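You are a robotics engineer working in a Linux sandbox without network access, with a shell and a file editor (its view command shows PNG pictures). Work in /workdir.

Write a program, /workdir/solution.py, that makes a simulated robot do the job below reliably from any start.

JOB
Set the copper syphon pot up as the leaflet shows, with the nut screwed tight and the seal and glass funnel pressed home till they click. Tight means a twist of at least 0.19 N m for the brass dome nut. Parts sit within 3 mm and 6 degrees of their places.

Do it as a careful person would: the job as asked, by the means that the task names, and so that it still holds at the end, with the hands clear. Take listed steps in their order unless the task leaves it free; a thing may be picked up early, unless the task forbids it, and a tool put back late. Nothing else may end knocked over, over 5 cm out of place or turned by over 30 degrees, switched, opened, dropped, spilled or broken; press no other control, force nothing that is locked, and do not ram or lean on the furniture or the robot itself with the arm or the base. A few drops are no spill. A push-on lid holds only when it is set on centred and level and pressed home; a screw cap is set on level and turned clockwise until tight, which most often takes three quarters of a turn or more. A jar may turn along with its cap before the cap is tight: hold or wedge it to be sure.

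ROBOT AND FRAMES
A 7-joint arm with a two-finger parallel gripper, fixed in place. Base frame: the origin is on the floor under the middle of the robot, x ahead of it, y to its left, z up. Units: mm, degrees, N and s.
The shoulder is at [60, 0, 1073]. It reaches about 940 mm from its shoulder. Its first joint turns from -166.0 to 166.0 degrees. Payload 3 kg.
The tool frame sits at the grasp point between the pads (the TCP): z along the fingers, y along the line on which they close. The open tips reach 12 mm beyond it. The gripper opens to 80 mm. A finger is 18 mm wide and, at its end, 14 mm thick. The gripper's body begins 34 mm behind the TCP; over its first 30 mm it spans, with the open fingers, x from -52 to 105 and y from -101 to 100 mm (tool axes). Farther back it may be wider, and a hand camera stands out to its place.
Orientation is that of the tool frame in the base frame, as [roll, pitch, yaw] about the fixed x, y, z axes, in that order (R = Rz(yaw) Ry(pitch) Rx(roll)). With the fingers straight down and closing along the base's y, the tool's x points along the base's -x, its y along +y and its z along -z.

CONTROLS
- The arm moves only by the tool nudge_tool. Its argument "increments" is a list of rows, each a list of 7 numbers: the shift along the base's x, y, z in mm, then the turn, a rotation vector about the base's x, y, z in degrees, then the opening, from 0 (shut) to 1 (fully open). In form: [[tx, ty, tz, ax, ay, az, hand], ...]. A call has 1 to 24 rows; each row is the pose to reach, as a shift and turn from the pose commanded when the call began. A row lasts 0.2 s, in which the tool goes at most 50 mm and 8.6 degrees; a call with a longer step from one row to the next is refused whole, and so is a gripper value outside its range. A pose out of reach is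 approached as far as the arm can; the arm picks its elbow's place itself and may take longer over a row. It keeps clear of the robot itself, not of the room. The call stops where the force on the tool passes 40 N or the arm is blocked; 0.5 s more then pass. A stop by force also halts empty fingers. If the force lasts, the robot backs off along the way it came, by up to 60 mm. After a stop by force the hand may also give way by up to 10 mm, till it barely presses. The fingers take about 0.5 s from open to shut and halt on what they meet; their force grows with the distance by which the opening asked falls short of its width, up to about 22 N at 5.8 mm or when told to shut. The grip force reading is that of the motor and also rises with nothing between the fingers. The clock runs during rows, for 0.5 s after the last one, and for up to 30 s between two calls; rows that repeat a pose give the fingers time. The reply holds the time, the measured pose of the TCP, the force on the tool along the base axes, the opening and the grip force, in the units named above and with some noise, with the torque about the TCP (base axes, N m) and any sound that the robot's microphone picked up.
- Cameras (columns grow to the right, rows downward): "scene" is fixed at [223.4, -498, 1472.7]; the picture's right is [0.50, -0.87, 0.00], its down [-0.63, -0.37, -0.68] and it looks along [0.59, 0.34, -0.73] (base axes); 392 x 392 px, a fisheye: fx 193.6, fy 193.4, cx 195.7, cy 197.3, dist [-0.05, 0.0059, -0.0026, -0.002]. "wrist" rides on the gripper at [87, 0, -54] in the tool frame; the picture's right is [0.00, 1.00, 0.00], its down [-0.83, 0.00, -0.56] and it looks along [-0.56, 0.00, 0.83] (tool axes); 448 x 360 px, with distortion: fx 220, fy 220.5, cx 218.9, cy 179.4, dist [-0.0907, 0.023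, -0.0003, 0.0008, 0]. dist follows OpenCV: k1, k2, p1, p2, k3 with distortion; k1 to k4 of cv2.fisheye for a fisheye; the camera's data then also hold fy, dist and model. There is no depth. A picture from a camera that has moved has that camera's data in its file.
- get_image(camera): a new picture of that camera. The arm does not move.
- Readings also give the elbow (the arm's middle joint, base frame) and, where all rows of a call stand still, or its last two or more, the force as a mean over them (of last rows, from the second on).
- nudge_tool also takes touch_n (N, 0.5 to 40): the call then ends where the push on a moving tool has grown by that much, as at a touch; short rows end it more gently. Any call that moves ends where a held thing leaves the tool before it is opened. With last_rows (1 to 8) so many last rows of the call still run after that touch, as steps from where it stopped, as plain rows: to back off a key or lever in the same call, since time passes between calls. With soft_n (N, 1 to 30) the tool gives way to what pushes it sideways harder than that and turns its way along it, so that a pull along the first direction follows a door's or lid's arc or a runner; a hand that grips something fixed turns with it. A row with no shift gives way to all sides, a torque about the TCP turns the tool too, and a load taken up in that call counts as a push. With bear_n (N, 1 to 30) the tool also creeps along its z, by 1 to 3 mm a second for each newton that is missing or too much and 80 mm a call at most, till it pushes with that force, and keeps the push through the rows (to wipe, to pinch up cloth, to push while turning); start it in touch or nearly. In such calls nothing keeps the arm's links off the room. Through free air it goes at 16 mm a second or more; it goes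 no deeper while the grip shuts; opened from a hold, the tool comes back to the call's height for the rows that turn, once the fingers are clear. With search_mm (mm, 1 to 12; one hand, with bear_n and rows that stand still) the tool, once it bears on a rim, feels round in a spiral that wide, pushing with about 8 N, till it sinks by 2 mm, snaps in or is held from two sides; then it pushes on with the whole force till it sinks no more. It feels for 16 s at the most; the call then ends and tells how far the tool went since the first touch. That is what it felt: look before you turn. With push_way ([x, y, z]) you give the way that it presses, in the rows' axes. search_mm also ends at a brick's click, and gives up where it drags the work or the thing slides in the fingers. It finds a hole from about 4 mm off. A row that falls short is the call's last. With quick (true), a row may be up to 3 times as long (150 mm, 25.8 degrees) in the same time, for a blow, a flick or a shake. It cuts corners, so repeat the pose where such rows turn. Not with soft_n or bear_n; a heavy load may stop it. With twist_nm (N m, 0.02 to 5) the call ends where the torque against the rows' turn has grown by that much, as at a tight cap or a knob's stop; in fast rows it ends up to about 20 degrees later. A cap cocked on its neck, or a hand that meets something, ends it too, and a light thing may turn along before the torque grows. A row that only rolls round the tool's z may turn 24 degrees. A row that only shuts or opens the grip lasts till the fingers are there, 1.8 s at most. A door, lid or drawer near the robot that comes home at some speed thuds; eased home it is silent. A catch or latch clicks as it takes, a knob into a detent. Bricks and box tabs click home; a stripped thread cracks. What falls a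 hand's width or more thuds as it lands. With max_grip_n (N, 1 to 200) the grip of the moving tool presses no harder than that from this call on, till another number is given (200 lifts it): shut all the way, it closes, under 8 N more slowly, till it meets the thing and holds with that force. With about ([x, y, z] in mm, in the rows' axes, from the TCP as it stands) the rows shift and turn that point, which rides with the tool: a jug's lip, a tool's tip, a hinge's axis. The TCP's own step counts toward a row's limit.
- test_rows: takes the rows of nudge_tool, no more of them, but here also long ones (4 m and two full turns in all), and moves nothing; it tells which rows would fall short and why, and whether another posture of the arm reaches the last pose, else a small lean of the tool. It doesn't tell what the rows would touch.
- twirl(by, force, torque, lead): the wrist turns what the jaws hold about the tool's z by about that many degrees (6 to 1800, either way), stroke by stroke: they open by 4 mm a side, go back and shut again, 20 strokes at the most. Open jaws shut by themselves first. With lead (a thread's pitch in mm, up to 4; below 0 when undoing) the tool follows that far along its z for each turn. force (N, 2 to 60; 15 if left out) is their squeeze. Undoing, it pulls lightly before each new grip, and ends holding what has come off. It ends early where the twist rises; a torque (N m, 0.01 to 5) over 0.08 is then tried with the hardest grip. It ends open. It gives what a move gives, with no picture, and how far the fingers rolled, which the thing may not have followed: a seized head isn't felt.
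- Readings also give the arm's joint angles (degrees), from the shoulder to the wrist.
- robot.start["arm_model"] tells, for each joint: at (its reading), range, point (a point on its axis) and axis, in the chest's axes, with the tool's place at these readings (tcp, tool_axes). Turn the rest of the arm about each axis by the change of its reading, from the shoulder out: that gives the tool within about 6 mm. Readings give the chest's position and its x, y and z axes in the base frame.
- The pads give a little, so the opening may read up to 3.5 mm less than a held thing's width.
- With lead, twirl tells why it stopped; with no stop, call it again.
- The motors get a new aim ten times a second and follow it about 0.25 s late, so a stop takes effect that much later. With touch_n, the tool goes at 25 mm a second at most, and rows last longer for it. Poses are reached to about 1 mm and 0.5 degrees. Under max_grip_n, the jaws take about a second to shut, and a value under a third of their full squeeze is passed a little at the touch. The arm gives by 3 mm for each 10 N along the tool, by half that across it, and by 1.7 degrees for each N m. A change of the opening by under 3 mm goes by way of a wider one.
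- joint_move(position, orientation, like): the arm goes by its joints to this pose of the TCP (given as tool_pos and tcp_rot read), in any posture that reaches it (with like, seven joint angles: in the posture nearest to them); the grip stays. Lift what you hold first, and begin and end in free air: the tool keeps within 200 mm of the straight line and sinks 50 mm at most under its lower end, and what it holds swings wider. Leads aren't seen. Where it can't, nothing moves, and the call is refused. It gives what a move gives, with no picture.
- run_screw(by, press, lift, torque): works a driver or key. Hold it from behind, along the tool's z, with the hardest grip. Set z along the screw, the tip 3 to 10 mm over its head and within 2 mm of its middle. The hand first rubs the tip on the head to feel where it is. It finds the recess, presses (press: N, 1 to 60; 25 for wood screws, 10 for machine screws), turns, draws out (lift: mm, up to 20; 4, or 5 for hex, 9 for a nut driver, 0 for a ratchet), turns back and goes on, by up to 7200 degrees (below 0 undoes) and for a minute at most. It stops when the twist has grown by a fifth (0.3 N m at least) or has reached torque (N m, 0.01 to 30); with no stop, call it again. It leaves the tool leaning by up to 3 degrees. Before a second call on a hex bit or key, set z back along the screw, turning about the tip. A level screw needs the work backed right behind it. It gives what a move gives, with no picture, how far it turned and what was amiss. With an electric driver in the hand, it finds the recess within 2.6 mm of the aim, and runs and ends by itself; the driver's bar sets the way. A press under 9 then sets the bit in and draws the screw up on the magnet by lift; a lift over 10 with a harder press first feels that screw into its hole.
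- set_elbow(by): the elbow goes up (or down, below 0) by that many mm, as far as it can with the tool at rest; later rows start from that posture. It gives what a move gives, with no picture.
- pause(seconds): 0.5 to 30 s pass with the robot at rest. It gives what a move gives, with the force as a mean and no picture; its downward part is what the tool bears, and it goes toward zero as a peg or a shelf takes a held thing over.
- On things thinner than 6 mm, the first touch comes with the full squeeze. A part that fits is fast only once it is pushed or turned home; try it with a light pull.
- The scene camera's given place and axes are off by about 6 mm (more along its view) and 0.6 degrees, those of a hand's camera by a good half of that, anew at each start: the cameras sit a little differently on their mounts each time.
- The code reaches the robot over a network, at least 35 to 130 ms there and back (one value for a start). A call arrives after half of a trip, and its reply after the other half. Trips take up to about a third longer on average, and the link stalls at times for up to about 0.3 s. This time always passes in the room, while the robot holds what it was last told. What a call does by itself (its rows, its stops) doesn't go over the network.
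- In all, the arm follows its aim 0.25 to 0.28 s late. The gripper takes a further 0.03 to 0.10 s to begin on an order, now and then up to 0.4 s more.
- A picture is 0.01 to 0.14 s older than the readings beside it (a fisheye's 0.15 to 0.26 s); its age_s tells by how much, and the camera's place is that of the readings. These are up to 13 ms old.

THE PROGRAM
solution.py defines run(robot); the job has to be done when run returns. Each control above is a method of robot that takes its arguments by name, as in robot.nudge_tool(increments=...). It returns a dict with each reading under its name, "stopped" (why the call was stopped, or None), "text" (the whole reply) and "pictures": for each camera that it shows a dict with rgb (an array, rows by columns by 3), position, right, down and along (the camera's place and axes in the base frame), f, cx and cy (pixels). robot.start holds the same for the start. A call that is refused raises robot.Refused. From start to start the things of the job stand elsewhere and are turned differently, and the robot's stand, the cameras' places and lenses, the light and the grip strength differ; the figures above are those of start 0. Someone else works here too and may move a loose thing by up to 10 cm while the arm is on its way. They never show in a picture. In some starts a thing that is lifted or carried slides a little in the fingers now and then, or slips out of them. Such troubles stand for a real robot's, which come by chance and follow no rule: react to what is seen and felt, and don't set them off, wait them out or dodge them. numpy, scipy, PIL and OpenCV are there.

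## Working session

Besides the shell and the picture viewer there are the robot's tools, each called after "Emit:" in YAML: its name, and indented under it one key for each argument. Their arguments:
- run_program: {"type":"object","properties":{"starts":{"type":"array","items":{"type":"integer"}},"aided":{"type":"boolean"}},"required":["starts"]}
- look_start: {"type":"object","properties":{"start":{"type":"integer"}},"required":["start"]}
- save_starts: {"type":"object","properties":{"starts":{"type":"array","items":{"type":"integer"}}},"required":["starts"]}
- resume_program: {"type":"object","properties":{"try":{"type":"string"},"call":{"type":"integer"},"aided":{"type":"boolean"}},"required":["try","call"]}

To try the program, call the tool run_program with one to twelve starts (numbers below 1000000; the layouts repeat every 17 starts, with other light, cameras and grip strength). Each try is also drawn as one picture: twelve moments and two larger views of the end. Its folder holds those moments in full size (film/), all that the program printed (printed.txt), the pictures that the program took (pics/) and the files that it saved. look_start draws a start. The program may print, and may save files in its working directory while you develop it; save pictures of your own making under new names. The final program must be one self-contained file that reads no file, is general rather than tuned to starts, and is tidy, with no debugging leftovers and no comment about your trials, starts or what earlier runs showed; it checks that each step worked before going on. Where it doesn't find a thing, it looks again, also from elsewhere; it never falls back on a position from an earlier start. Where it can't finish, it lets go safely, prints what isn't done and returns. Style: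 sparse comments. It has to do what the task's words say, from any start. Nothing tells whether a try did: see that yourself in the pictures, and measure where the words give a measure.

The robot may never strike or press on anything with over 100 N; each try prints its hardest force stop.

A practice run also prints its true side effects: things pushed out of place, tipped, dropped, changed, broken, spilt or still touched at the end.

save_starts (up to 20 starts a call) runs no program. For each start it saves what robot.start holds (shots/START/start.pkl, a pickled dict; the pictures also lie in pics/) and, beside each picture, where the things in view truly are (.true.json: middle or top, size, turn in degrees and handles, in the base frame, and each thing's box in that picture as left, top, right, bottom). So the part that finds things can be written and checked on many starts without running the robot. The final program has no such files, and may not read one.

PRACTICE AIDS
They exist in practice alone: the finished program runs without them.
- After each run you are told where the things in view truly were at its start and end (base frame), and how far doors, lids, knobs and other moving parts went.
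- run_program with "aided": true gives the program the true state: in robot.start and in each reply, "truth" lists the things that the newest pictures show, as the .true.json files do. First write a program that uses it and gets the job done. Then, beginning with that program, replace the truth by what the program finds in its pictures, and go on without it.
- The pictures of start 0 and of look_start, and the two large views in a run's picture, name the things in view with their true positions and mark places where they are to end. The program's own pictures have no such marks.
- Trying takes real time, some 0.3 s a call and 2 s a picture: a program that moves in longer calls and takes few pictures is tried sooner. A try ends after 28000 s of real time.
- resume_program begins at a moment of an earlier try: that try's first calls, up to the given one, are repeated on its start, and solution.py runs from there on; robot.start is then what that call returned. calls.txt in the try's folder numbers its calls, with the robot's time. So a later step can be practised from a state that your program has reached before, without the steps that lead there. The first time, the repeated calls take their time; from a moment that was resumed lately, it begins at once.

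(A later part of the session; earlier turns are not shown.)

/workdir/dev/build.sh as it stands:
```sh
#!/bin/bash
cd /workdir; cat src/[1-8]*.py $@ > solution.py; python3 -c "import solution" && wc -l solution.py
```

```bash
cd /workdir; cat src/40_body.py src/50_arm.py src/60_bench.py
```

```text
# ---------------------------------------------------------------- the robot's body

PALM = [(20, -34), (-20, -34), (-21, -50), (-31, -92), (-31, -100), (-20, -126), (20, -126), (31, -100), (31, -92), (21, -50)]
HAND_SKIN = Shape(
    Prism([PALM], -102, 102, axes=(0, 2, 1)),
    Prism([[(-53, -40), (-53, -92), (-20, -92), (-20, -40)]], -21, 21, axes=(0, 2, 1)),
    Prism([[(99, -45), (74, -61), (90, -84), (114, -68)]], -21, 21, axes=(0, 2, 1)),
    Prism([[(90, -66), (28, -94), (28, -106), (90, -80)]], -8, 8, axes=(0, 2, 1)),
    Prism([[(-32, -90), (32, -90), (32, 0), (-32, 0)]], -170, -122),
    Lathe([(0, -200), (48, -200), (48, -118), (0, -118)])).skin
PALM_SKIN = HAND_SKIN[(abs(HAND_SKIN[:, 1]) < 40) & (HAND_SKIN[:, 2] > -65)]
FINGER_SKIN = Prism([FINGER[::-1]], -9.5, 9.5, axes=(1, 2, 0)).skin(4)


def aim(yaw, lean=0.0):
    """Hand orientation whose camera faces along yaw; a positive lean tips the fingers that way."""
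    return turn(z=yaw) @ turn(y=-lean) @ np.diag([-1.0, 1.0, -1.0])


def facing(T):
    """The hand's yaw, unwound so that the last joint stays within its range."""
    outward = heading(T[:2, 3]) + 45
    return outward + wrap(heading(T[:3, 1]) - 90 - outward)


def stride(A, B, step, degrees=5.0, eased=False):
    """Poses from A (left out) to B."""
    spin = facing(B) - facing(A)
    spin = wrap(spin) if abs(spin) > 320 else spin
    unspun = pose(B[:3, 3], turn(z=-spin) @ B[:3, :3])
    distance, angle = apart(A, unspun)
    count = max(distance / step, np.hypot(spin, angle) / degrees, 1e-3)
    shares = np.linspace(0, 1, int(np.ceil(count * 1.5 if eased else count)) + 1)[1:]
    poses = []
    for s in shares ** 2 * (3 - 2 * shares) if eased else shares:
        T = blend(A, unspun, s)
        poses.append(pose(T[:3, 3], turn(z=s * spin) @ T[:3, :3]))
    return poses


def backed(T, distance):
    return shifted(T, -distance * T[:3, 2])


def finger_points(width):
    finger = FINGER_SKIN + [0, width / 2, 0]
    return np.vstack([finger, finger * [1, -1, 1]])


def headroom(T):
    """The height of a level that the hand and wrist only just clear."""
    return T[2, 3] + min((HAND_SKIN @ T[2, :3]).min() - 3, (FINGER_SKIN @ T[2, :3]).min() - 0.6, -207 * T[2, 2] - 130)


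class Chain:
    """The arm's kinematics."""
    GIRTH = np.array([35, 35, 50, 55, 52, 42, 35, 57, 57, 70])

    def __init__(self, start):
        model, chest = start["arm_model"], pose(start["chest position"], np.array(start["chest axes"]).T)
        self.zero, self.range = np.array(model["at"]), np.array(model["range"])
        self.points, self.axes = apply(chest, model["point"]), unit(model["axis"]) @ chest[:3, :3].T
        self.tool = chest @ pose(model["tcp"], Rotation.from_matrix(np.array(model["tool_axes"]).T).as_matrix())
        self.shoulder = self.points[0]

    def forward(self, q):
        R, t, points, axes = np.eye(3), np.zeros(3), [], []
        for point, axis, angle in zip(self.points, self.axes, np.radians(q - self.zero)):
            points.append(R @ point + t)
            axes.append(R @ axis)
            R = R @ cv2.Rodrigues(axis * angle)[0]
            t = points[-1] - R @ point
        return pose(t, R) @ self.tool, np.array(points), np.array(axes)

    def solve(self, T, q, rounds=6):
        """The joint angles for T that lie nearest to q, or None."""
        for _ in range(rounds):
            X, points, axes = self.forward(q)
            miss = np.r_[T[:3, 3] - X[:3, 3], 200 * np.radians(rotvec(T[:3, :3] @ X[:3, :3].T))]
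            if norm(miss) < 0.7:
                return q
            J = np.vstack([np.cross(axes, X[:3, 3] - points).T, 200 * axes.T])
            change = np.degrees(J.T @ np.linalg.solve(J @ J.T + 30 * np.eye(6), miss))
            q = q + change * min(1, 20 / abs(change).max())
        return None

    def slack(self, q):
        return min((q - self.range[:, 0]).min(), (self.range[:, 1] - q).min(), q[3] - 40, abs(q[5]) - 5)

    def postures(self, T):
        """Elbow-up postures that reach T, the easiest first."""
        found, outward = [], heading(T[:3, 3] - self.shoulder)
        for elbow, forearm in itertools.product((0, 30, -30, 55, -55), (0, 130, -130)):
            roll = wrap(outward - facing(T) - forearm + 45) - 45
            q = self.solve(T, np.array([outward - 0.85 * elbow, 40, elbow, 90, forearm, 45, roll]), 30)
            if q is not None:
                q[4], q[6] = wrap(q[4]), wrap(q[6] + 45) - 45
                if self.slack(q) > 4:
                    found.append(q)
        return sorted(found, key=lambda q: abs(q[2]) + 0.3 * abs(q[4]))

    def links(self, q):
        """Centres of the balls, of radii GIRTH, that stand for the wrist and forearm."""
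        T, points, axes = self.forward(q)
        wrist, along, across, roll = points[5], axes[4], axes[5], apply(T, (0, 0, -207))
        offsets = ((0, 0), (0, 80), (60, 80), (130, 75), (210, 0), (280, 0))
        return np.array([roll, roll - 35 * T[:3, 2], (roll + wrist) / 2,
                         *(wrist - a * along + b * across for a, b in offsets), points[3]])

    def stretch(self, T):
        """How far the wrist is from the shoulder with the tool at T."""
        d = apply(T, (0, 0, -207)) - self.shoulder
        along = d @ T[:3, 2]
        return np.hypot(np.sqrt(d @ d - along ** 2) - 88, along)


# ---------------------------------------------------------------- moving the arm

class Failure(Exception):
    """The job cannot go on."""


class Trouble(Failure):
    """A step did not go as it should, and may be tried again."""


class Slipped(Failure):
    """The hand lost what it held."""


class Arm:
    def __init__(self, robot):
        self.robot, self.chain = robot, Chain(robot.start)
        self.holding, self.clicks, self.popped = False, 0, False
        self.note(robot.start)
        self.opening = self.width
        camera = robot.start["pictures"]["wrist"]
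        axes = Rotation.from_matrix(np.array([camera["right"], camera["down"], camera["along"]]).T)
        self.mount = inv(self.tool) @ pose(camera["position"], axes.as_matrix())

    def note(self, reply):
        self.reply, self.stopped = reply, reply["stopped"] or ""
        self.tool = pose(reply["tool_pos"], Rotation.from_euler("xyz", reply["tcp_rot"], degrees=True).as_matrix())
        self.width, self.joints = reply["width"], np.array(reply["joint angles"])
        self.force = np.array(reply.get("mean force", reply["wrist_force"]))
        sounds = str(reply.get("heard"))
        self.clicks += sounds.count("snap") + sounds.count("click") - sounds.count("pop")
        self.popped |= "pop" in sounds
        if self.holding and (self.width < 1.5 or "left the tool" in self.stopped):
            self.holding = False
            raise Slipped("it slipped out of the fingers")

    def call(self, control, **arguments):
        try:
            self.note(getattr(self.robot, control)(**arguments))
        except self.robot.Refused as refusal:
            raise Trouble(f"the robot refused a move: {refusal}") from refusal

    def rows(self, poses):
        hand = float(np.clip(self.opening / 80, 0, 1))
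        return [[*(T[:3, 3] - self.tool[:3, 3]).tolist(), *rotvec(T[:3, :3] @ self.tool[:3, :3].T).tolist(), hand]
                for T in poses]

    def nudge(self, poses, **options):
        self.call("nudge_tool", increments=self.rows(poses), **options)

    def go(self, *stops, step=45.0, **options):
        poses = [T for A, B in zip((self.tool, *stops), stops) for T in stride(A, B, step, 7.5, eased=True)]
        for k in range(0, len(poses), 22):
            self.nudge(poses[k:k + 22], **options)
            if self.stopped:
                raise Trouble("the arm was stopped: " + self.stopped)
        distance, angle = apart(self.tool, stops[-1])
        if distance > 8 or angle > 4:
            raise Trouble("the arm fell short")

    def swing(self, q):
        """Changes posture in short legs, so that the hand's way is known."""
        for leg in np.linspace(self.joints, q, int(abs(q - self.joints).max() / 50) + 2)[1:]:
            T = self.chain.forward(leg)[0]
            angles = Rotation.from_matrix(T[:3, :3]).as_euler("xyz", degrees=True)
            self.call("joint_move", position=T[:3, 3].tolist(), orientation=angles.tolist(), like=leg.tolist())

    def settle(self, T, within=0.45):
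        for _ in range(4):
            miss = T[:3, 3] - self.tool[:3, 3]
            if norm(miss[:2]) < within and abs(miss[2]) < 1.5 * within and apart(T, self.tool)[1] < 0.4:
                break
            goal = shifted(T, -miss * min(0.4, 0.35 / max(norm(miss), 0.1)))  # Small moves overshoot.
            self.nudge(stride(self.tool, goal, 5, 2) + [goal])

    def feel(self, T, force, step=2.0):
        """Moves toward T till something pushes back; tells whether it did."""
        while norm(T[:3, 3] - self.tool[:3, 3]) > 1.5:
            poses = stride(self.tool, T, step)
            self.nudge(poses[:24], touch_n=force)
            if self.stopped or len(poses) <= 24:
                break
        return bool(self.stopped)

    def bear(self, force, **options):
        self.nudge([self.tool] * 8, bear_n=force, push_way=[0, 0, -1], **options)

    def ease(self):
        for _ in range(5):
            if self.force[2] < 1.5:
                break
            self.nudge([raised(self.tool, self.force[2] / 3)] * 3)

    def roll(self, degrees, count, opening=None, **options):
        """Turns about the upright; the last row may set a new opening."""
        rows = self.rows([pose(self.tool[:3, 3], turn(z=degrees * (k + 1) / count) @ self.tool[:3, :3]) for k in range(count)])
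        if opening:
            self.opening, rows[-1][6] = opening, opening / 80
        self.call("nudge_tool", increments=rows, **options)

    def grip(self, opening, **options):
        self.opening = opening
        self.nudge([self.tool] * 3, **options)

    def weigh(self):
        self.call("pause", seconds=0.8)
        return self.force

    def look(self):
        self.weigh()
        picture = self.robot.get_image(camera="wrist")["pictures"]["wrist"]
        return View(picture, self.tool, self.width, self.mount)


# ---------------------------------------------------------------- keeping clear

BACKDROP = Shape(Prism([[(135, 0), (520, 0), (520, 290), (290, 290)]], -30, 450, axes=(1, 2, 0)),
                 Prism([[(290, 0), (520, 0), (520, 290), (290, 290)]], -400, -30, axes=(1, 2, 0)))


class Bench:
    """What stands on the table, and how much room it leaves the arm."""

    def __init__(self, chain):
        self.chain, self.places, self.table = chain, {}, TABLE_HEIGHT

    def things(self, *skip):
        return [(SHAPES[name], place) for name, place in self.places.items() if name not in skip]

    def vacant(self, name, spots):
        """Which spots have the table, the stand or the board right under them, and leave room for this thing."""
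        free, borne = np.ones(len(spots), bool), spots[:, 2] < self.table + 1
        if "stand" in self.places and name != "stand":
            free = BACKDROP.distance(apply(inv(self.places["stand"]), spots + 5 * UP)) > 0
        for shape, place in self.things(name):
            local = apply(inv(place), spots)
            if shape.round:
                free &= (norm(local[:, :2]) > shape.hi[0] + 5) | (local[:, 2] < -10)
            else:
                free &= shape.distance(local + 5 * UP) > 3
                borne |= (shape.distance(local - 2 * UP) < 0) & (shape.distance(local + 2 * UP) > 1)
        return free & borne

    def gap(self, points, skip=(), girth=None):
        girth = np.zeros(len(points)) if girth is None else girth
        gap = min(60.0, (points[:, 2] - girth).min() - self.table)
        lo, hi = points.min(0), points.max(0)
        behind = [(BACKDROP, self.places["stand"])] if "stand" in self.places else []
        for shape, place in self.things(*skip) + behind:
            middle, reach = apply(place, shape.middle), gap + girth.max()
            if norm(middle - np.clip(middle, lo, hi)) - shape.radius < reach:
                local = apply(inv(place), points)
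                near = ((local > shape.lo - reach) & (local < shape.hi + reach)).all(1)
                if near.any():
                    gap = min(gap, (shape.distance(local[near]) - girth[near]).min())
        return gap

    def room(self, T, width, name):
        """Clearance of the hand as it works on a part; its fingertips may come close to what is below."""
        fingers = apply(T, finger_points(width))
        if self.gap(fingers, [name]) < 0.3:
            return -1.0
        return min(self.gap(apply(T, HAND_SKIN), [name]), 2 * self.gap(fingers + 10 * UP, [name]))

    def trace(self, stops, q):
        """The arm's clearances along a path and the posture at its end; no posture if the joints can't follow."""
        gaps = []
        for T in [stops[0]] + [T for A, B in zip(stops, stops[1:]) for T in stride(A, B, 20, 6)]:
            q = self.chain.solve(T, q)
            if q is None or (gaps and self.chain.slack(q) < 2):
                return np.array([-99.0]), None
            gaps.append(self.gap(self.chain.links(q), girth=Chain.GIRTH))
        return np.array(gaps), q

    def detours(self, A, B):
        def via(T, rise, inward):
            top = max(A[2, 3], B[2, 3]) + rise
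            return shifted(T, np.r_[-inward * unit(T[:2, 3] - self.chain.shoulder[:2]), top - T[2, 3]])

        ways = [[A, B]]
        for rise, inward in itertools.product((0, 50, 110, 180, 260, 340), (0, 60, 130, 220)):
            a, b = via(A, rise, inward), via(B, rise, inward)
            ways += [[A, a, B], [A, b, B], [A, a, b, B]]
            if inward:
                ways += [[A, via(A, rise, 0), b, B], [A, a, via(B, rise, 0), B]]
        ways = [way for way in ways if all(self.chain.stretch(T) < 714 for T in way)]
        return sorted(ways, key=lambda way: sum(apart(*leg)[0] + 30 for leg in zip(way, way[1:])))

    def route(self, A, q, stops, load, spare=0):
        """A clear way from A to the first stop, in a posture that can go on through the other stops."""
        ends = [(T[:3, 3], 0.9 * self.gap(apply(T, load)) - 1) for T in (A, stops[0])]
        gaps = {}

        def clear(T, margin):
            key = T.round(3).tobytes()
            if key not in gaps:
                gaps[key] = self.gap(apply(T, load))
            return gaps[key] >= min(margin, *(gap + 0.1 * norm(T[:3, 3] - p) for p, gap in ends))

        ways, tries = self.detours(A, stops[0]), 0
        for margin, way in itertools.product((28, 14, 6), ways):
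            if all(clear(T, margin) for leg in zip(way, way[1:]) for T in stride(*leg, 18, 6)[::-1]):
                room, there = self.trace(way, q)
                if there is not None and room.min() > min(15 + spare, room[0] - 2):
                    if self.trace(stops, there)[0].min() > 12 + spare:
                        return way[1:]
                tries += 1
                if tries > 9:
                    break
        return None

    def perches(self, T, q, load):
        """Poses high over the table: with the hand turned as at T, then with the whole arm raised from posture q."""
        out, drop = T[:2, 3] - self.chain.shoulder[:2], -(load @ T[2, :3]).min()
        for height, radius in itertools.product((400, 330, 260, 470), (min(norm(out), 620), 540, 690, 460)):
            yield pose((*(self.chain.shoulder[:2] + unit(out) * radius), self.table + height + drop), T[:3, :3])
        for rise in (22, 30, 15, 38):
            yield self.chain.forward(q - rise * np.eye(7)[1])[0]

    def postures(self, stops, margin):
        """The postures in which the arm can work through these stops."""
        for q in self.chain.postures(stops[0]):
            gaps, end = self.trace(stops, q)
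            if gaps.min() > margin and min(self.chain.slack(q), self.chain.slack(end)) > 8:
                yield q

    def can_swing(self, q, goal, load):
        return all(self.gap(apply(self.chain.forward(leg)[0], load)) > 45
                   and self.gap(self.chain.links(leg), girth=Chain.GIRTH) > 35
                   for leg in np.linspace(q, goal, int(abs(goal - q).max() / 6) + 2))

    def change_posture(self, A, q, stops, load, spare):
        """A way up from A, and a posture to swing into there that leads down to the stops."""
        ways = filter(None, (self.route(A, q, [T], load) for T in self.perches(A, q, load)))
        ups = [(way, self.trace([A, *way], q)[1]) for way in itertools.islice(ways, 4)]
        for goal in self.postures(stops, 13 + spare):
            for T in self.perches(stops[0], goal, load):
                high = self.trace([stops[0], T], goal)[1]
                if high is not None and self.chain.slack(high) > min(12, self.chain.slack(goal) - 2):
                    way = next((way for way, up in ups if self.can_swing(up, high, load)), None)
                    if way and self.route(T, high, stops, load, spare):
                        return way, high
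        return None

    def best(self, options):
        """Of (merit, stops) pairs, the best that the arm can reach; an elbow swung far out counts against it."""
        best = -99.0, None
        for merit, stops in sorted(options, key=lambda option: -option[0])[:30]:
            q = next(self.postures(stops, 20), None) if merit > best[0] else None
            if q is not None:
                best = max(best, (merit - 0.06 * max(0, abs(q[2]) - 12), stops), key=lambda option: option[0])
        return best
```

```bash
cd /workdir; cat dev/log.py dev/drop2.py dev/lay.py dev/load.py; ls -la runs/047_start*/ | head -80
```

```text
# ---- dev logging
import pickle, os, time, traceback
SHOTS, CALLS, TRUTH, LABEL, LOG, FRESH = [], [], {}, [''], [], []
KEY = {'holder': 'wick holder', 'arm': 'fork arm'}
def short(n): n = n.split()[-1]; return KEY.get(n, n)
def L(*a): LOG.append(f'[{len(CALLS)}] ' + ' '.join(str(np.round(x, 1).tolist()) if isinstance(x, np.ndarray) else f'{x:.2f}' if isinstance(x, float) else str(x) for x in a))
class Spy:
    def __init__(s, robot):
        s._r = robot; s.start = robot.start; s.Refused = robot.Refused; s.last = robot.start; s._truth(robot.start)
    def _truth(s, r):
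        if r.get('truth') is not None: FRESH[:] = [short(t['name']) for t in r['truth']]
        for t in r.get('truth') or []: TRUTH[short(t['name'])] = t
    def __getattr__(s, n):
        f = getattr(s._r, n)
        def g(**kw):
            r = f(**kw); s._truth(r)
            if n == 'get_image':
                SHOTS.append(dict(name=LABEL[0], pic=r['pictures'][kw['camera']], p=np.array(s.last['tool_pos']), R=Rotation.from_euler('xyz', s.last['tcp_rot'], degrees=True).as_matrix(), width=s.last['width'], truth=dict(TRUTH), fresh=[t['name'] for t in r.get('truth') or []], call=len(CALLS),
                                  mount=JOB[0].arm.mount, places=dict(JOB[0].places), held=JOB[0].held, hold=JOB[0].hold))
                L('  shot', len(SHOTS) - 1)
            elif 'tool_pos' in r: s.last = r
            CALLS.append((n, LABEL[0], kw, {k: v for k, v in r.items() if k not in ('pictures', 'truth')}))
            opts = {k: v for k, v in kw.items() if k not in ('increments', 'push_way', 'camera', 'seconds')}
            if r.get('stopped') or r.get('heard') or 'bear_n' in kw or n in ('twirl', 'joint_move'):
                L('  ', n, opts if n != 'joint_move' else '', r['tool_pos'], 'F', r.get('mean force', r['wrist_force']), 'w', r['width'], (r.get('stopped') or '')[:70], r.get('heard') or '', r.get('fingers rolled', ''))
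            return r
        return g
JOB = []
def err(name, T):
    if name not in FRESH or T is None: return 'no truth'
    t = TRUTH[name]; d = apply(T, SHAPES[name].middle) - t['centre']
    return f"err {d.round(1).tolist()} tilt {tilt(T):.1f}/{t['tilt']}" + ('' if SHAPES[name].round else f" yaw {heading(T[:3, 0]):.1f}/{t['yaw']}")
def hook(cls, name, after=None, before=None):
    f = getattr(cls, name)
    def g(s, *a, **k):
        if before: before(s, *a, **k)
        r = f(s, *a, **k)
        if after: after(s, r, *a, **k)
        return r
    setattr(cls, name, g)
QS = []
LAST = ['']
_print = print
def print(*a): LAST[0] = str(a[0]); _print(*a)
def qs(): r = ' '.join(f'{q:.2f}' for q in QS[-8:]); QS.clear(); return 'q ' + r
def lab(x):
    def f(s, step, *a, **k): LABEL[0] = step.name + ' ' + x; L('==', LABEL[0], LAST[0] if x == 'REGROUP' else '', 't', s.arm.reply['time_s'])
    return f
hook(Scout, 'fit', lambda s, r, *a, **k: QS.append(r[1]))
hook(Scout, 'settle_on', lambda s, r, name, *a: L('see', name, err(name, r) if r is not None else 'NONE', qs()))
hook(Scout, 'seek', before=lambda s, n, *g: L('SEEK', n))
def fits(n, r): return '; '.join(f"{q:.2f} t{tilt(T):.0f} h{heading(T[:3, 2]):.0f} " + str((apply(T, SHAPES[n].middle) - TRUTH[n]['centre'] if n in TRUTH else T[:3, 3]).round().astype(int).tolist()).replace(' ', '') for q, T in r[:5])
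hook(Scout, 'sightings', lambda s, r, n, v, a, reach, *x, **k: reach > 30 and (L('sight', n, TRUTH.get(n, {}).get('tilt'), fits(n, r)), qs()))
hook(Scout, 'judge', lambda s, r, n, *a: (L('judge', n, TRUTH.get(n, {}).get('tilt'), fits(n, r)), qs()))
hook(Job, 'set_down', before=lab('set_down'))
hook(Scout, 'survey', lambda s, r: L('table', s.bench.table, err('stand', s.places['stand'])))
hook(Job, 'pick', lambda s, r, st: L('picked', s.arm.width, 'lean', s.grip.lean, 'back', s.grip.back, 'at', float(s.grip.point[2]), 'yaws', s.grip.yaws, 'yaw', facing(s.arm.tool), qs()), lab('pick'))
hook(Job, 'place', before=lab('place'))
hook(Job, 'regroup', before=lab('REGROUP'))
hook(Job, 'measure_hold', lambda s, r, v: L('hold', err(s.held, v.tool @ s.hold), s.hold[:3, 3], qs()))
hook(Job, 'follow', lambda s, r, n, v: L('follow', n, err(n, s.places[n]), qs()))
hook(Arm, 'roll', lambda s, r, d, *a, **k: L('roll', float(d), 'moment', s.reply['moment'][2], 'grip', s.reply['grip_force'], 'q7', s.joints[6], s.tool[:3, 3]))
hook(Job, 'reach_depth', lambda s, r, st: L('depth after', s.shortfall(st)), lambda s, st: L('depth', s.shortfall(st), 'off', ((s.arm.tool @ s.hold) - s.seat(st))[:2, 3]))
hook(Job, 'release', lambda s, r, st: L('placed', err(st.name, s.places[st.name]), 'off seat', (s.places[st.name] - s.seat(st))[:3, 3], qs(), *([err('fork arm', s.places['fork arm']), 'nutyaw', TRUTH.get('nut', {}).get('yaw')] if st.name == 'nut' else [])), lambda s, st: L('release', s.shortfall(st)))
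hook(Job, 'clasp', lambda s, r, st: L('clasp', s.arm.tool[:3, 3], s.arm.force, 'nutyaw', TRUTH.get('nut', {}).get('yaw'), TRUTH.get('stand', {}).get('yaw')))
hook(Job, 'tighten', before=lambda s, st: L('nut yaw before', TRUTH.get('nut', {}).get('yaw')))
hook(Job, '__init__', lambda s, r, robot: JOB.append(s))
_run = run
def run(robot):
    t = time.time()
    try: _run(Spy(robot))
    except Exception: L(traceback.format_exc()); print(traceback.format_exc()[-600:])
    finally:
        L('real', time.time() - t, 'cpu', time.process_time())
        open('log.txt', 'w').write('\n'.join(LOG) + '\n')
        for x in SHOTS: x['pic'] = dict(x['pic'], rgb=cv2.imencode('.webp', np.asarray(x['pic']['rgb']), [cv2.IMWRITE_WEBP_QUALITY, 101])[1])
        pickle.dump(SHOTS, open('shots.pkl', 'wb')); pickle.dump(CALLS, open('calls.pkl', 'wb'))

# ---- harness: drop board parts on their way
DROPS = {'wick holder': 1, 'globe': 0, 'filter': 2, 'stirrer': 2}
RNG = []
def state(n): t = TRUTH.get(n, {}); return f"{t.get('centre')} tilt {t.get('tilt')} yaw {t.get('yaw')}"
_insert = Job.insert
def insert(job, step):
    arm, n = job.arm, step.name
    if not RNG:
        RNG.append(np.random.default_rng(int(abs(job.homes[1][0]) * 1000) % 9999))
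        DROPS['globe'] = int(RNG[0].random() < GLOBE)
    if step in STEPS and DROPS.get(n):
        DROPS[n] -= 1; rng = RNG[0]
        stops = job.plan_place(step, job.grip, job.hold)[1]
        way = job.bench.route(arm.tool, arm.joints, stops[:1], job.load()) or [raised(arm.tool, 30)]
        poses = [arm.tool] + [T for A, B in zip([arm.tool, *way], way) for T in stride(A, B, 10, 5)]
        k = int(len(poses) * rng.uniform(0.03, 0.12 if n == 'globe' else 0.55))
        if n == 'globe': arm.go(pose(arm.tool[:3, 3] + [rng.uniform(-30, 30), rng.uniform(-45, -15), -20], aim(facing(arm.tool), job.grip.lean - rng.uniform(0, 35))))
        elif k: arm.go(*poses[:k + 1][::-4][::-1])
        LABEL[0] = n + ' DROP'; L('## drop', n, (arm.tool @ job.hold)[:3, 3])
        arm.holding = False; arm.grip(job.grip.width + 14); arm.grip(0)
        raise Slipped('dropped')
    if step not in STEPS: LABEL[0] = n + ' rack'; L('==', LABEL[0], state(n))
    _insert(job, step)
Job.insert = insert
hook(Scout, 'seek', lambda s, r, n, *a: L('## found', n, err(n, s.places[n]), state(n), 'h', heading(s.places[n][:3, 2])))
GLOBE = 0.34
def _run(robot):
    job = Job(robot); job.survey()
    for step in STEPS:
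        if step.name in ('snuffer', 'windscreen', 'lid'): continue
        try: job.do(step); _print('##', step.name, 'ok', state(step.name))
        except Failure as f:
            _print('##', step.name, 'FAILED', state(step.name)); L('## FAILED', step.name)
            try:
                job.back_out()
                if job.held: job.put_back(step)
            except Failure: return
            if step.name not in ('wick holder', 'filter'): return
exec(open('/workdir/dev/load.py').read())
import json
def layout(s):
    t={x['name']:x for c in('wrist','scene') for x in json.load(open(f'/workdir/shots/{s}/pics/000_{c}.true.json'))['things']}
    W=true_poses(t.values()); g=W['globe']; R=g[:3,:3]
    W['board']=pose(g[:3,3]-R@np.array(ON_BOARD['globe']),R)
    for k,v in ON_BOARD.items(): W[k]=W['board']@pose(v)
    W['stand']=pose((535,493,750),turn(z=-45)); return W
class Fake:
    def __init__(s,n): s.start=pickle.load(open(f'/workdir/shots/{n}/start.pkl','rb'))
ch=Chain(Fake(0).start)
def job_at(run,shot=None,call=None):
    S=shots(run); x=S[shot]; C=pickle.load(open(f'/workdir/runs/{run}/calls.pkl','rb')); s=int(run.split('start')[1])
    j=Job(Fake(s%17)); j.places.update(x['places']); j.held,j.hold=x['held'],x['hold']; j.bench.table=j.places['stand'][2,3]; j.arm.mount=x['mount']
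    r=[c[3] for c in C[:call or x['call']] if 'tool_pos' in c[3]][-1]; j.arm.note(r); j.arm.opening=0 if j.held else j.arm.width
    return j
def why(j,stops):
    b,load,A,q=j.bench,j.load(),j.arm.tool,j.arm.joints
    print('from',A[:3,3].round(),round(facing(A)),q.round(),'to',[T[:3,3].round() for T in stops],round(facing(stops[0])),'gaps',round(b.gap(apply(A,load)),1),round(b.gap(apply(stops[0],load)),1))
    t=time.time(); d=b.route(A,q,stops,load); print(' direct',d is not None)
    if d is None:
        way,high=b.change_posture(A,q,stops,load); print(' up',way[-1][:3,3].round(),'swing to',high.round(),j.arm.chain.forward(high)[0][:3,3].round(),f'{time.time()-t:.0f}s')
def plain(run,first=0):
    """views of an unaided run, calibrated"""
    F=sorted(glob.glob(f'/workdir/runs/{run}/pics/*wrist.json'))[1:]
    def one(f,mount):
        p=json.load(open(f)); p['rgb']=cv2.imread(f[:-4]+'png')[...,::-1].copy(); v=View(p,given(p)@inv(MOUNT),80,mount); v.n=int(f[-14:-11]); return v
    V=[one(f,MOUNT) for f in F[:6]]; mount=calibrate(V,MOUNT)
    return V,[one(f,mount) for f in F[6:] if int(f[-14:-11])>=first],mount
import glob, pickle, sys, time
for _f in sorted(glob.glob('/workdir/src/[1-8]*.py')): exec(compile(open(_f).read(),_f,'exec'))
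MOUNT = pose((86.8, 0, -54.1), np.array([[0, 1, 0], [-0.82681, 0, -0.56248], [-0.56248, 0, 0.82681]]).T)
def given(p): return pose(p['position'],Rotation.from_matrix(np.array([p['right'],p['down'],p['along']]).T).as_matrix())
def views_of(S,mount=MOUNT):
    """old shots (no pause): tool from the camera's place, with the constant bias taken out"""
    G=[given(x['pic'])@inv(MOUNT) for x in S]; d=np.median([x['p']-g[:3,3] for x,g in zip(S,G)],0); w=np.median([rotvec(x['R']@g[:3,:3].T) for x,g in zip(S,G)],0)
    V=[View(x['pic'],pose(g[:3,3]+d,turn(*w)@g[:3,:3]),x.get('width') or 80,mount) for x,g in zip(S,G)]
    for v,x in zip(V,S): v.name,v.truth,v.fresh=x.get('name'),x.get('truth'),x.get('fresh')
    return V
def run_views(run,mount=MOUNT): return views_of(pickle.load(open(glob.glob(f'/workdir/runs/{run}*/shots.pkl')[0],'rb')),mount)
def overlay(view,shape,T,others=(),size=420,label=''):
    P,n=view.outline(shape,T,others); k=view.sees(P); uv=view.project(P)
    if k.sum()<3: k[:]=True
    if len(uv)==0: uv=view.project(apply(T,shape.skin)); k=np.ones(len(uv),bool)
    lo,hi=uv[k].min(0),uv[k].max(0); c=(lo+hi)/2; h=max((hi-lo).max()/2+8,20); sc=size/(2*h)
    M=np.array([[-sc,0,size/2+sc*c[0]],[0,-sc,size/2+sc*c[1]]])
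    im=cv2.warpAffine(view.rgb,M,(size,size),flags=cv2.INTER_CUBIC)
    for p,ok in zip(uv@M[:,:2].T+M[:,2],k): cv2.circle(im,tuple((np.clip(p,-999,9999)*16).round().astype(int).tolist()),16,(0,255,255) if ok else (255,0,255),-1,cv2.LINE_AA,4)
    cv2.putText(im,label,(3,14),0,.45,(0,0,0),3);cv2.putText(im,label,(3,14),0,.45,(255,255,0),1)
    return im
def sheet(ims,cols=4,f='/workdir/tmp/s.png'):
    ims=list(ims)
    while len(ims)%cols: ims.append(np.zeros_like(ims[0]))
    cv2.imwrite(f,np.vstack([np.hstack(ims[i:i+cols]) for i in range(0,len(ims),cols)])[...,::-1])
KEY={'holder':'wick holder','arm':'fork arm'}
def true_pose(t):
    n=t['name'].split()[-1]; n=KEY.get(n,n)
    if n not in SHAPES: return n,None
    R=turn(z=t['yaw']); return n,pose(np.array(t['centre'])-R@SHAPES[n].middle,R)
def true_poses(ts):
    d={n:T for n,T in map(true_pose,ts) if T is not None}
    for t in ts:
        n,T=true_pose(t)
        if T is not None and t['tilt']<1: d[n][2,3]=t['foot_top_z'][0]
    return d
def survey(s, mount=None):
    f=sorted(glob.glob(f'/workdir/runs/02[01]_start{s}/shots.pkl'))[0]; S=pickle.load(open(f,'rb'))
    if mount is None: mount=pickle.load(open('/workdir/tmp/cal.pkl','rb'))[s]
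    return views_of(S,mount),S[-1]['truth']
def six(C): return np.r_[C[:3,3],rotvec(C[:3,:3])]
np.set_printoptions(suppress=True,linewidth=170,precision=2)
def shots(run):
    S=pickle.load(open(glob.glob(f'/workdir/runs/{run}/shots.pkl')[0],'rb'))
    for x in S:
        x['tool']=pose(x['p'],x['R'])
        if np.ndim(x['pic']['rgb'])<3: x['pic']['rgb']=cv2.imdecode(x['pic']['rgb'],1)
    return S
def view_of(x,mount=None): return View(x['pic'],x['tool'],x['width'],x['mount'] if mount is None else mount)
def truth_of(x,n):
    t=x['truth'].get(n)
    if t is None or t['name'] not in x['fresh']: return None
    T=pose(np.array(t['centre'])-turn(z=t['yaw'])@SHAPES[n].middle,turn(z=t['yaw']))
    if n=='stand': T[2,3]=750
    return T
runs/047_start120/:
total 6220
drwxr-xr-x   2 agent agent    4096 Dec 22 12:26 .
drwxr-xr-x 179 agent agent    4096 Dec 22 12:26 ..
-rw-r--r--   1 agent agent  262936 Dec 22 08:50 calls.pkl
-rw-r--r--   1 agent agent    4848 Jan  1  1970 calls.txt
-rw-r--r--   1 agent agent 1079402 Jan  1  1970 film.png
-rw-r--r--   1 agent agent   10499 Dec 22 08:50 log.txt
-rw-r--r--   1 agent agent     426 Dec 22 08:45 printed.txt
-rw-r--r--   1 agent agent 4887396 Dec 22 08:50 shots.pkl
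-rw-r--r--   1 agent agent   96756 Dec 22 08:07 solution.py

runs/047_start121/:
total 17880
drwxr-xr-x   2 agent agent     4096 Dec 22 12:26 .
drwxr-xr-x 179 agent agent     4096 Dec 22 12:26 ..
-rw-r--r--   1 agent agent   833078 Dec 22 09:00 calls.pkl
-rw-r--r--   1 agent agent    15429 Jan  1  1970 calls.txt
-rw-r--r--   1 agent agent  1034837 Jan  1  1970 film.png
-rw-r--r--   1 agent agent    31134 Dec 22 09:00 log.txt
-rw-r--r--   1 agent agent      928 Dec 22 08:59 printed.txt
-rw-r--r--   1 agent agent 16276186 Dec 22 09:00 shots.pkl
-rw-r--r--   1 agent agent    96756 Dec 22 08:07 solution.py

runs/047_start122/:
total 7724
drwxr-xr-x   2 agent agent    4096 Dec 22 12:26 .
drwxr-xr-x 179 agent agent    4096 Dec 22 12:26 ..
-rw-r--r--   1 agent agent  356692 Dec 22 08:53 calls.pkl
-rw-r--r--   1 agent agent    6535 Jan  1  1970 calls.txt
-rw-r--r--   1 agent agent 1021878 Jan  1  1970 film.png
-rw-r--r--   1 agent agent   13513 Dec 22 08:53 log.txt
-rw-r--r--   1 agent agent     421 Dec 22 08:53 printed.txt
-rw-r--r--   1 agent agent 6388001 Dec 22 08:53 shots.pkl
-rw-r--r--   1 agent agent   96756 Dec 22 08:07 solution.py

runs/047_start123/:
total 16696
drwxr-xr-x   2 agent agent     4096 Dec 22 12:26 .
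drwxr-xr-x 179 agent agent     4096 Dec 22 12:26 ..
-rw-r--r--   1 agent agent   642258 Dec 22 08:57 calls.pkl
-rw-r--r--   1 agent agent    12191 Jan  1  1970 calls.txt
-rw-r--r--   1 agent agent  1115506 Jan  1  1970 film.png
-rw-r--r--   1 agent agent    28747 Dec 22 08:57 log.txt
-rw-r--r--   1 agent agent      920 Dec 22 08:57 printed.txt
-rw-r--r--   1 agent agent 15179326 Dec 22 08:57 shots.pkl
-rw-r--r--   1 agent agent    96756 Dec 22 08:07 solution.py

runs/047_start124/:
total 18272
drwxr-xr-x   2 agent agent     4096 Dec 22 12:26 .
drwxr-xr-x 179 agent agent     4096 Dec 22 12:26 ..
-rw-r--r--   1 agent agent   641404 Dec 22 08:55 calls.pkl
-rw-r--r--   1 agent agent    12140 Jan  1  1970 calls.txt
-rw-r--r--   1 agent agent  1157545 Jan  1  1970 film.png
-rw-r--r--   1 agent agent    28850 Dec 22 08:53 log.txt
-rw-r--r--   1 agent agent     1097 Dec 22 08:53 printed.txt
-rw-r--r--   1 agent agent 16750528 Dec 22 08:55 shots.pkl
-rw-r--r--   1 agent agent    96756 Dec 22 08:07 solution.py

runs/047_start125/:
total 41276
drwxr-xr-x   2 agent agent     4096 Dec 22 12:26 .
drwxr-xr-x 179 agent agent     4096 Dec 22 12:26 ..
-rw-r--r--   1 agent agent  1420207 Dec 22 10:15 calls.pkl
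-rw-r--r--   1 agent agent    27154 Jan  1  1970 calls.txt
-rw-r--r--   1 agent agent  1163803 Jan  1  1970 film.png
-rw-r--r--   1 agent agent    54270 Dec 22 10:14 log.txt
-rw-r--r--   1 agent agent      847 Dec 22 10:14 printed.txt
-rw-r--r--   1 agent agent 39477846 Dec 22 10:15 shots.pkl
-rw-r--r--   1 agent agent    96756 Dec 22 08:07 solution.py

runs/047_start126/:
total 13224
drwxr-xr-x   2 agent agent     4096 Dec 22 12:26 .
drwxr-xr-x 179 agent agent     4096 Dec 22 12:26 ..
-rw-r--r--   1 agent agent   439802 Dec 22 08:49 calls.pkl
-rw-r--r--   1 agent agent     8453 Jan  1  1970 calls.txt
-rw-r--r--   1 agent agent  1160089 Jan  1  1970 film.png
-rw-r--r--   1 agent agent    18830 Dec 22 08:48 log.txt
```

```bash
cd /workdir; cp -r src tmp/src_047; dev/build.sh; cp solution.py tmp/final_048.py
```

```text
1777 solution.py
```

Emit:
run_program:
  starts: [1026,1012]

```text
start 1026: the program ran to its end; ended at 799 s after 396 calls; force stops 0; side effects: none; picture: runs/048_start1026/film.png
truly, at the start (base frame, mm): copper spirit burner middle [646.0, 405.0, 769.0], turned -23.0 degrees; white wick holder middle [343.0, 703.0, 775.0], turned -47.0 degrees; steel windscreen middle [734.0, 279.0, 777.0], turned -54.0 degrees; copper fork arm middle [340.0, 538.0, 754.0], turned -24.0 degrees; collared glass globe middle [409.0, 664.0, 818.0], turned -47.0 degrees; white cloth filter middle [294.0, 764.0, 803.0], turned -47.0 degrees; copper syphon lid middle [772.0, 365.0, 764.0], turned -42.0 degrees; round handled stirrer middle [413.0, 730.0, 823.0], turned -47.0 degrees; brass dome nut middle [423.0, 421.0, 761.0], turned -56.0 degrees; red rubber seal middle [578.0, 317.0, 760.0], turned -60.0 degrees; small glass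 funnel middle [365.0, 759.0, 877.0], turned -47.0 degrees
truly, at the end (base frame, mm): steel windscreen middle [548.0, 480.0, 814.0], turned 9.0 degrees; copper fork arm middle [523.0, 503.0, 944.0], turned -47.0 degrees; collared glass globe middle [546.0, 480.0, 905.0], turned -71.0 degrees; white cloth filter middle [546.0, 480.0, 1025.0], turned -69.0 degrees; copper syphon lid middle [547.0, 480.0, 1089.0], turned -29.0 degrees; brass dome nut middle [494.0, 534.0, 960.0], turned -82.0 degrees; red rubber seal middle [546.0, 480.0, 960.0], turned -48.0 degrees; small glass funnel middle [546.0, 480.0, 977.0], turned -71.0 degrees; walnut syphon stand middle [535.0, 493.0, 854.0], turned -45.0 degrees
The syphon pot is set up.

start 1012: the program ran to its end; ended at 1026 s after 509 calls; force stops 0; side effects: none; picture: runs/048_start1012/film.png
truly, at the start (base frame, mm): copper spirit burner middle [637.0, 380.0, 769.0], turned -49.0 degrees; white wick holder middle [407.0, 717.0, 775.0], turned -21.0 degrees; steel snuffer middle [484.0, 325.0, 761.0], turned -65.0 degrees; steel windscreen middle [697.0, 260.0, 777.0], turned -61.0 degrees; copper fork arm middle [339.0, 605.0, 754.0], turned -58.0 degrees; collared glass globe middle [484.0, 711.0, 818.0], turned -21.0 degrees; white cloth filter middle [336.0, 751.0, 803.0], turned -21.0 degrees; copper syphon lid middle [753.0, 369.0, 764.0], turned -43.0 degrees; round handled stirrer middle [458.0, 772.0, 823.0], turned -21.0 degrees; brass dome nut middle [473.0, 423.0, 761.0], turned -62.0 degrees; red rubber seal middle [583.0, 295.0, 760.0], turned -42.0 degrees; small glass funnel middle [402.0, 777.0, 877.0], turned -21.0 degrees
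truly, at the end (base frame, mm): copper spirit burner middle [537.0, 479.0, 782.0], turned 32.0 degrees; steel windscreen middle [537.0, 479.0, 814.0], turned -3.0 degrees; copper fork arm middle [514.0, 504.0, 944.0], turned -51.0 degrees; collared glass globe middle [535.0, 479.0, 905.0], turned -64.0 degrees; white cloth filter middle [535.0, 478.0, 1025.0], turned -38.0 degrees; copper syphon lid middle [534.0, 478.0, 1089.0], turned -35.0 degrees; brass dome nut middle [487.0, 537.0, 960.0], turned -85.0 degrees; red rubber seal middle [535.0, 479.0, 960.0], turned -35.0 degrees; small glass funnel middle [535.0, 479.0, 977.0], turned -39.0 degrees; walnut syphon stand middle [525.0, 493.0, 854.0], turned -50.0 degrees
nut: it does not go in
nut: it does not go in
nut: it does not go in
The syphon pot is set up.
```

```bash
cd /workdir; sed -n 125,290p runs/048_start1012/calls.txt | cut -c1-150; ls runs/048_start1012/pics | grep wrist.png | wc -l
```

```text
125 226.6 s nudge_tool
126 228.0 s pause
127 228.1 s get_image
128 229.9 s nudge_tool
129 234.3 s nudge_tool
130 235.7 s pause
131 235.8 s get_image
132 237.1 s nudge_tool
133 239.9 s nudge_tool
134 241.3 s pause
135 241.4 s get_image
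136 242.7 s nudge_tool
137 243.7 s nudge_tool
138 246.4 s nudge_tool
139 247.8 s nudge_tool
140 249.6 s nudge_tool
141 251.0 s pause
142 251.1 s get_image
143 255.5 s nudge_tool
144 256.9 s pause
145 256.9 s get_image
146 258.0 s nudge_tool
147 260.8 s nudge_tool
148 261.8 s nudge_tool
149 262.9 s nudge_tool
150 263.9 s nudge_tool
151 265.3 s nudge_tool
152 266.7 s pause
153 266.8 s get_image
154 268.6 s nudge_tool
155 273.2 s nudge_tool
156 274.6 s pause
157 274.7 s get_image
158 276.4 s nudge_tool
159 279.5 s nudge_tool
160 280.9 s pause
161 281.0 s get_image
162 283.4 s nudge_tool
163 286.2 s nudge_tool
164 287.4 s nudge_tool
165 288.8 s nudge_tool
166 290.6 s nudge_tool
167 292.1 s pause
168 292.2 s get_image
169 296.2 s nudge_tool
170 297.6 s pause
171 297.7 s get_image
172 298.8 s nudge_tool
173 299.8 s nudge_tool
174 300.8 s nudge_tool
175 303.6 s nudge_tool
176 304.6 s nudge_tool
177 305.6 s nudge_tool
178 306.7 s nudge_tool
179 307.7 s nudge_tool
180 309.1 s nudge_tool
181 310.5 s pause
182 310.6 s get_image
183 312.4 s nudge_tool
184 316.9 s nudge_tool
185 318.4 s pause
186 318.5 s get_image
187 320.0 s nudge_tool
188 321.0 s nudge_tool
189 322.4 s nudge_tool
190 323.9 s pause
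191 323.9 s get_image
192 326.2 s nudge_tool
193 333.4 s nudge_tool
194 334.5 s nudge_tool
195 335.7 s nudge_tool
196 337.9 s nudge_tool
197 339.4 s pause
198 339.4 s get_image
199 343.5 s nudge_tool
200 344.9 s pause
201 344.9 s get_image
202 348.1 s nudge_tool
203 349.5 s pause
204 349.7 s get_image
205 351.3 s nudge_tool
206 352.3 s nudge_tool
207 353.3 s nudge_tool
208 354.3 s nudge_tool
209 355.9 s nudge_tool
210 357.3 s pause
211 357.4 s get_image
212 359.7 s nudge_tool
213 368.2 s nudge_tool
214 369.2 s nudge_tool
215 370.4 s nudge_tool
216 374.5 s nudge_tool
217 375.9 s pause
218 376.0 s get_image
219 379.8 s nudge_tool
220 381.2 s pause
221 381.3 s get_image
222 384.3 s nudge_tool
223 385.7 s pause
224 385.8 s get_image
225 387.4 s nudge_tool
226 388.4 s nudge_tool
227 389.4 s nudge_tool
228 390.4 s nudge_tool
229 392.0 s nudge_tool
230 393.4 s pause
231 393.5 s get_image
232 395.8 s nudge_tool
233 403.2 s nudge_tool
234 404.3 s nudge_tool
235 405.5 s nudge_tool
236 410.7 s nudge_tool
237 412.1 s nudge_tool
238 412.9 s nudge_tool
239 413.9 s nudge_tool
240 415.0 s nudge_tool
241 416.0 s nudge_tool
242 421.3 s nudge_tool
243 422.5 s nudge_tool
244 424.3 s nudge_tool
245 427.2 s nudge_tool
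246 428.6 s pause
247 428.7 s get_image
248 431.8 s nudge_tool
249 433.1 s pause
250 433.2 s get_image
251 436.5 s nudge_tool
252 437.9 s pause
253 438.0 s get_image
254 441.1 s nudge_tool
255 442.5 s pause
256 442.6 s get_image
257 450.2 s nudge_tool
258 452.1 s joint_move
259 454.3 s joint_move
260 456.3 s joint_move
261 459.4 s nudge_tool
262 460.8 s pause
263 460.9 s get_image
264 465.1 s nudge_tool
265 466.4 s pause
266 466.6 s get_image
267 475.4 s nudge_tool
268 476.8 s pause
269 476.9 s get_image
270 477.9 s nudge_tool
271 479.0 s nudge_tool
272 480.0 s nudge_tool
273 481.0 s nudge_tool
274 483.8 s nudge_tool
275 484.8 s nudge_tool
276 486.2 s nudge_tool
277 487.6 s pause
278 487.8 s get_image
279 489.6 s nudge_tool
280 494.0 s nudge_tool
281 495.4 s pause
282 495.5 s get_image
283 497.1 s nudge_tool
284 498.1 s nudge_tool
285 499.1 s nudge_tool
286 500.1 s nudge_tool
287 502.1 s nudge_tool
288 504.3 s nudge_tool
289 506.5 s nudge_tool
290 507.8 s nudge_tool
84
```

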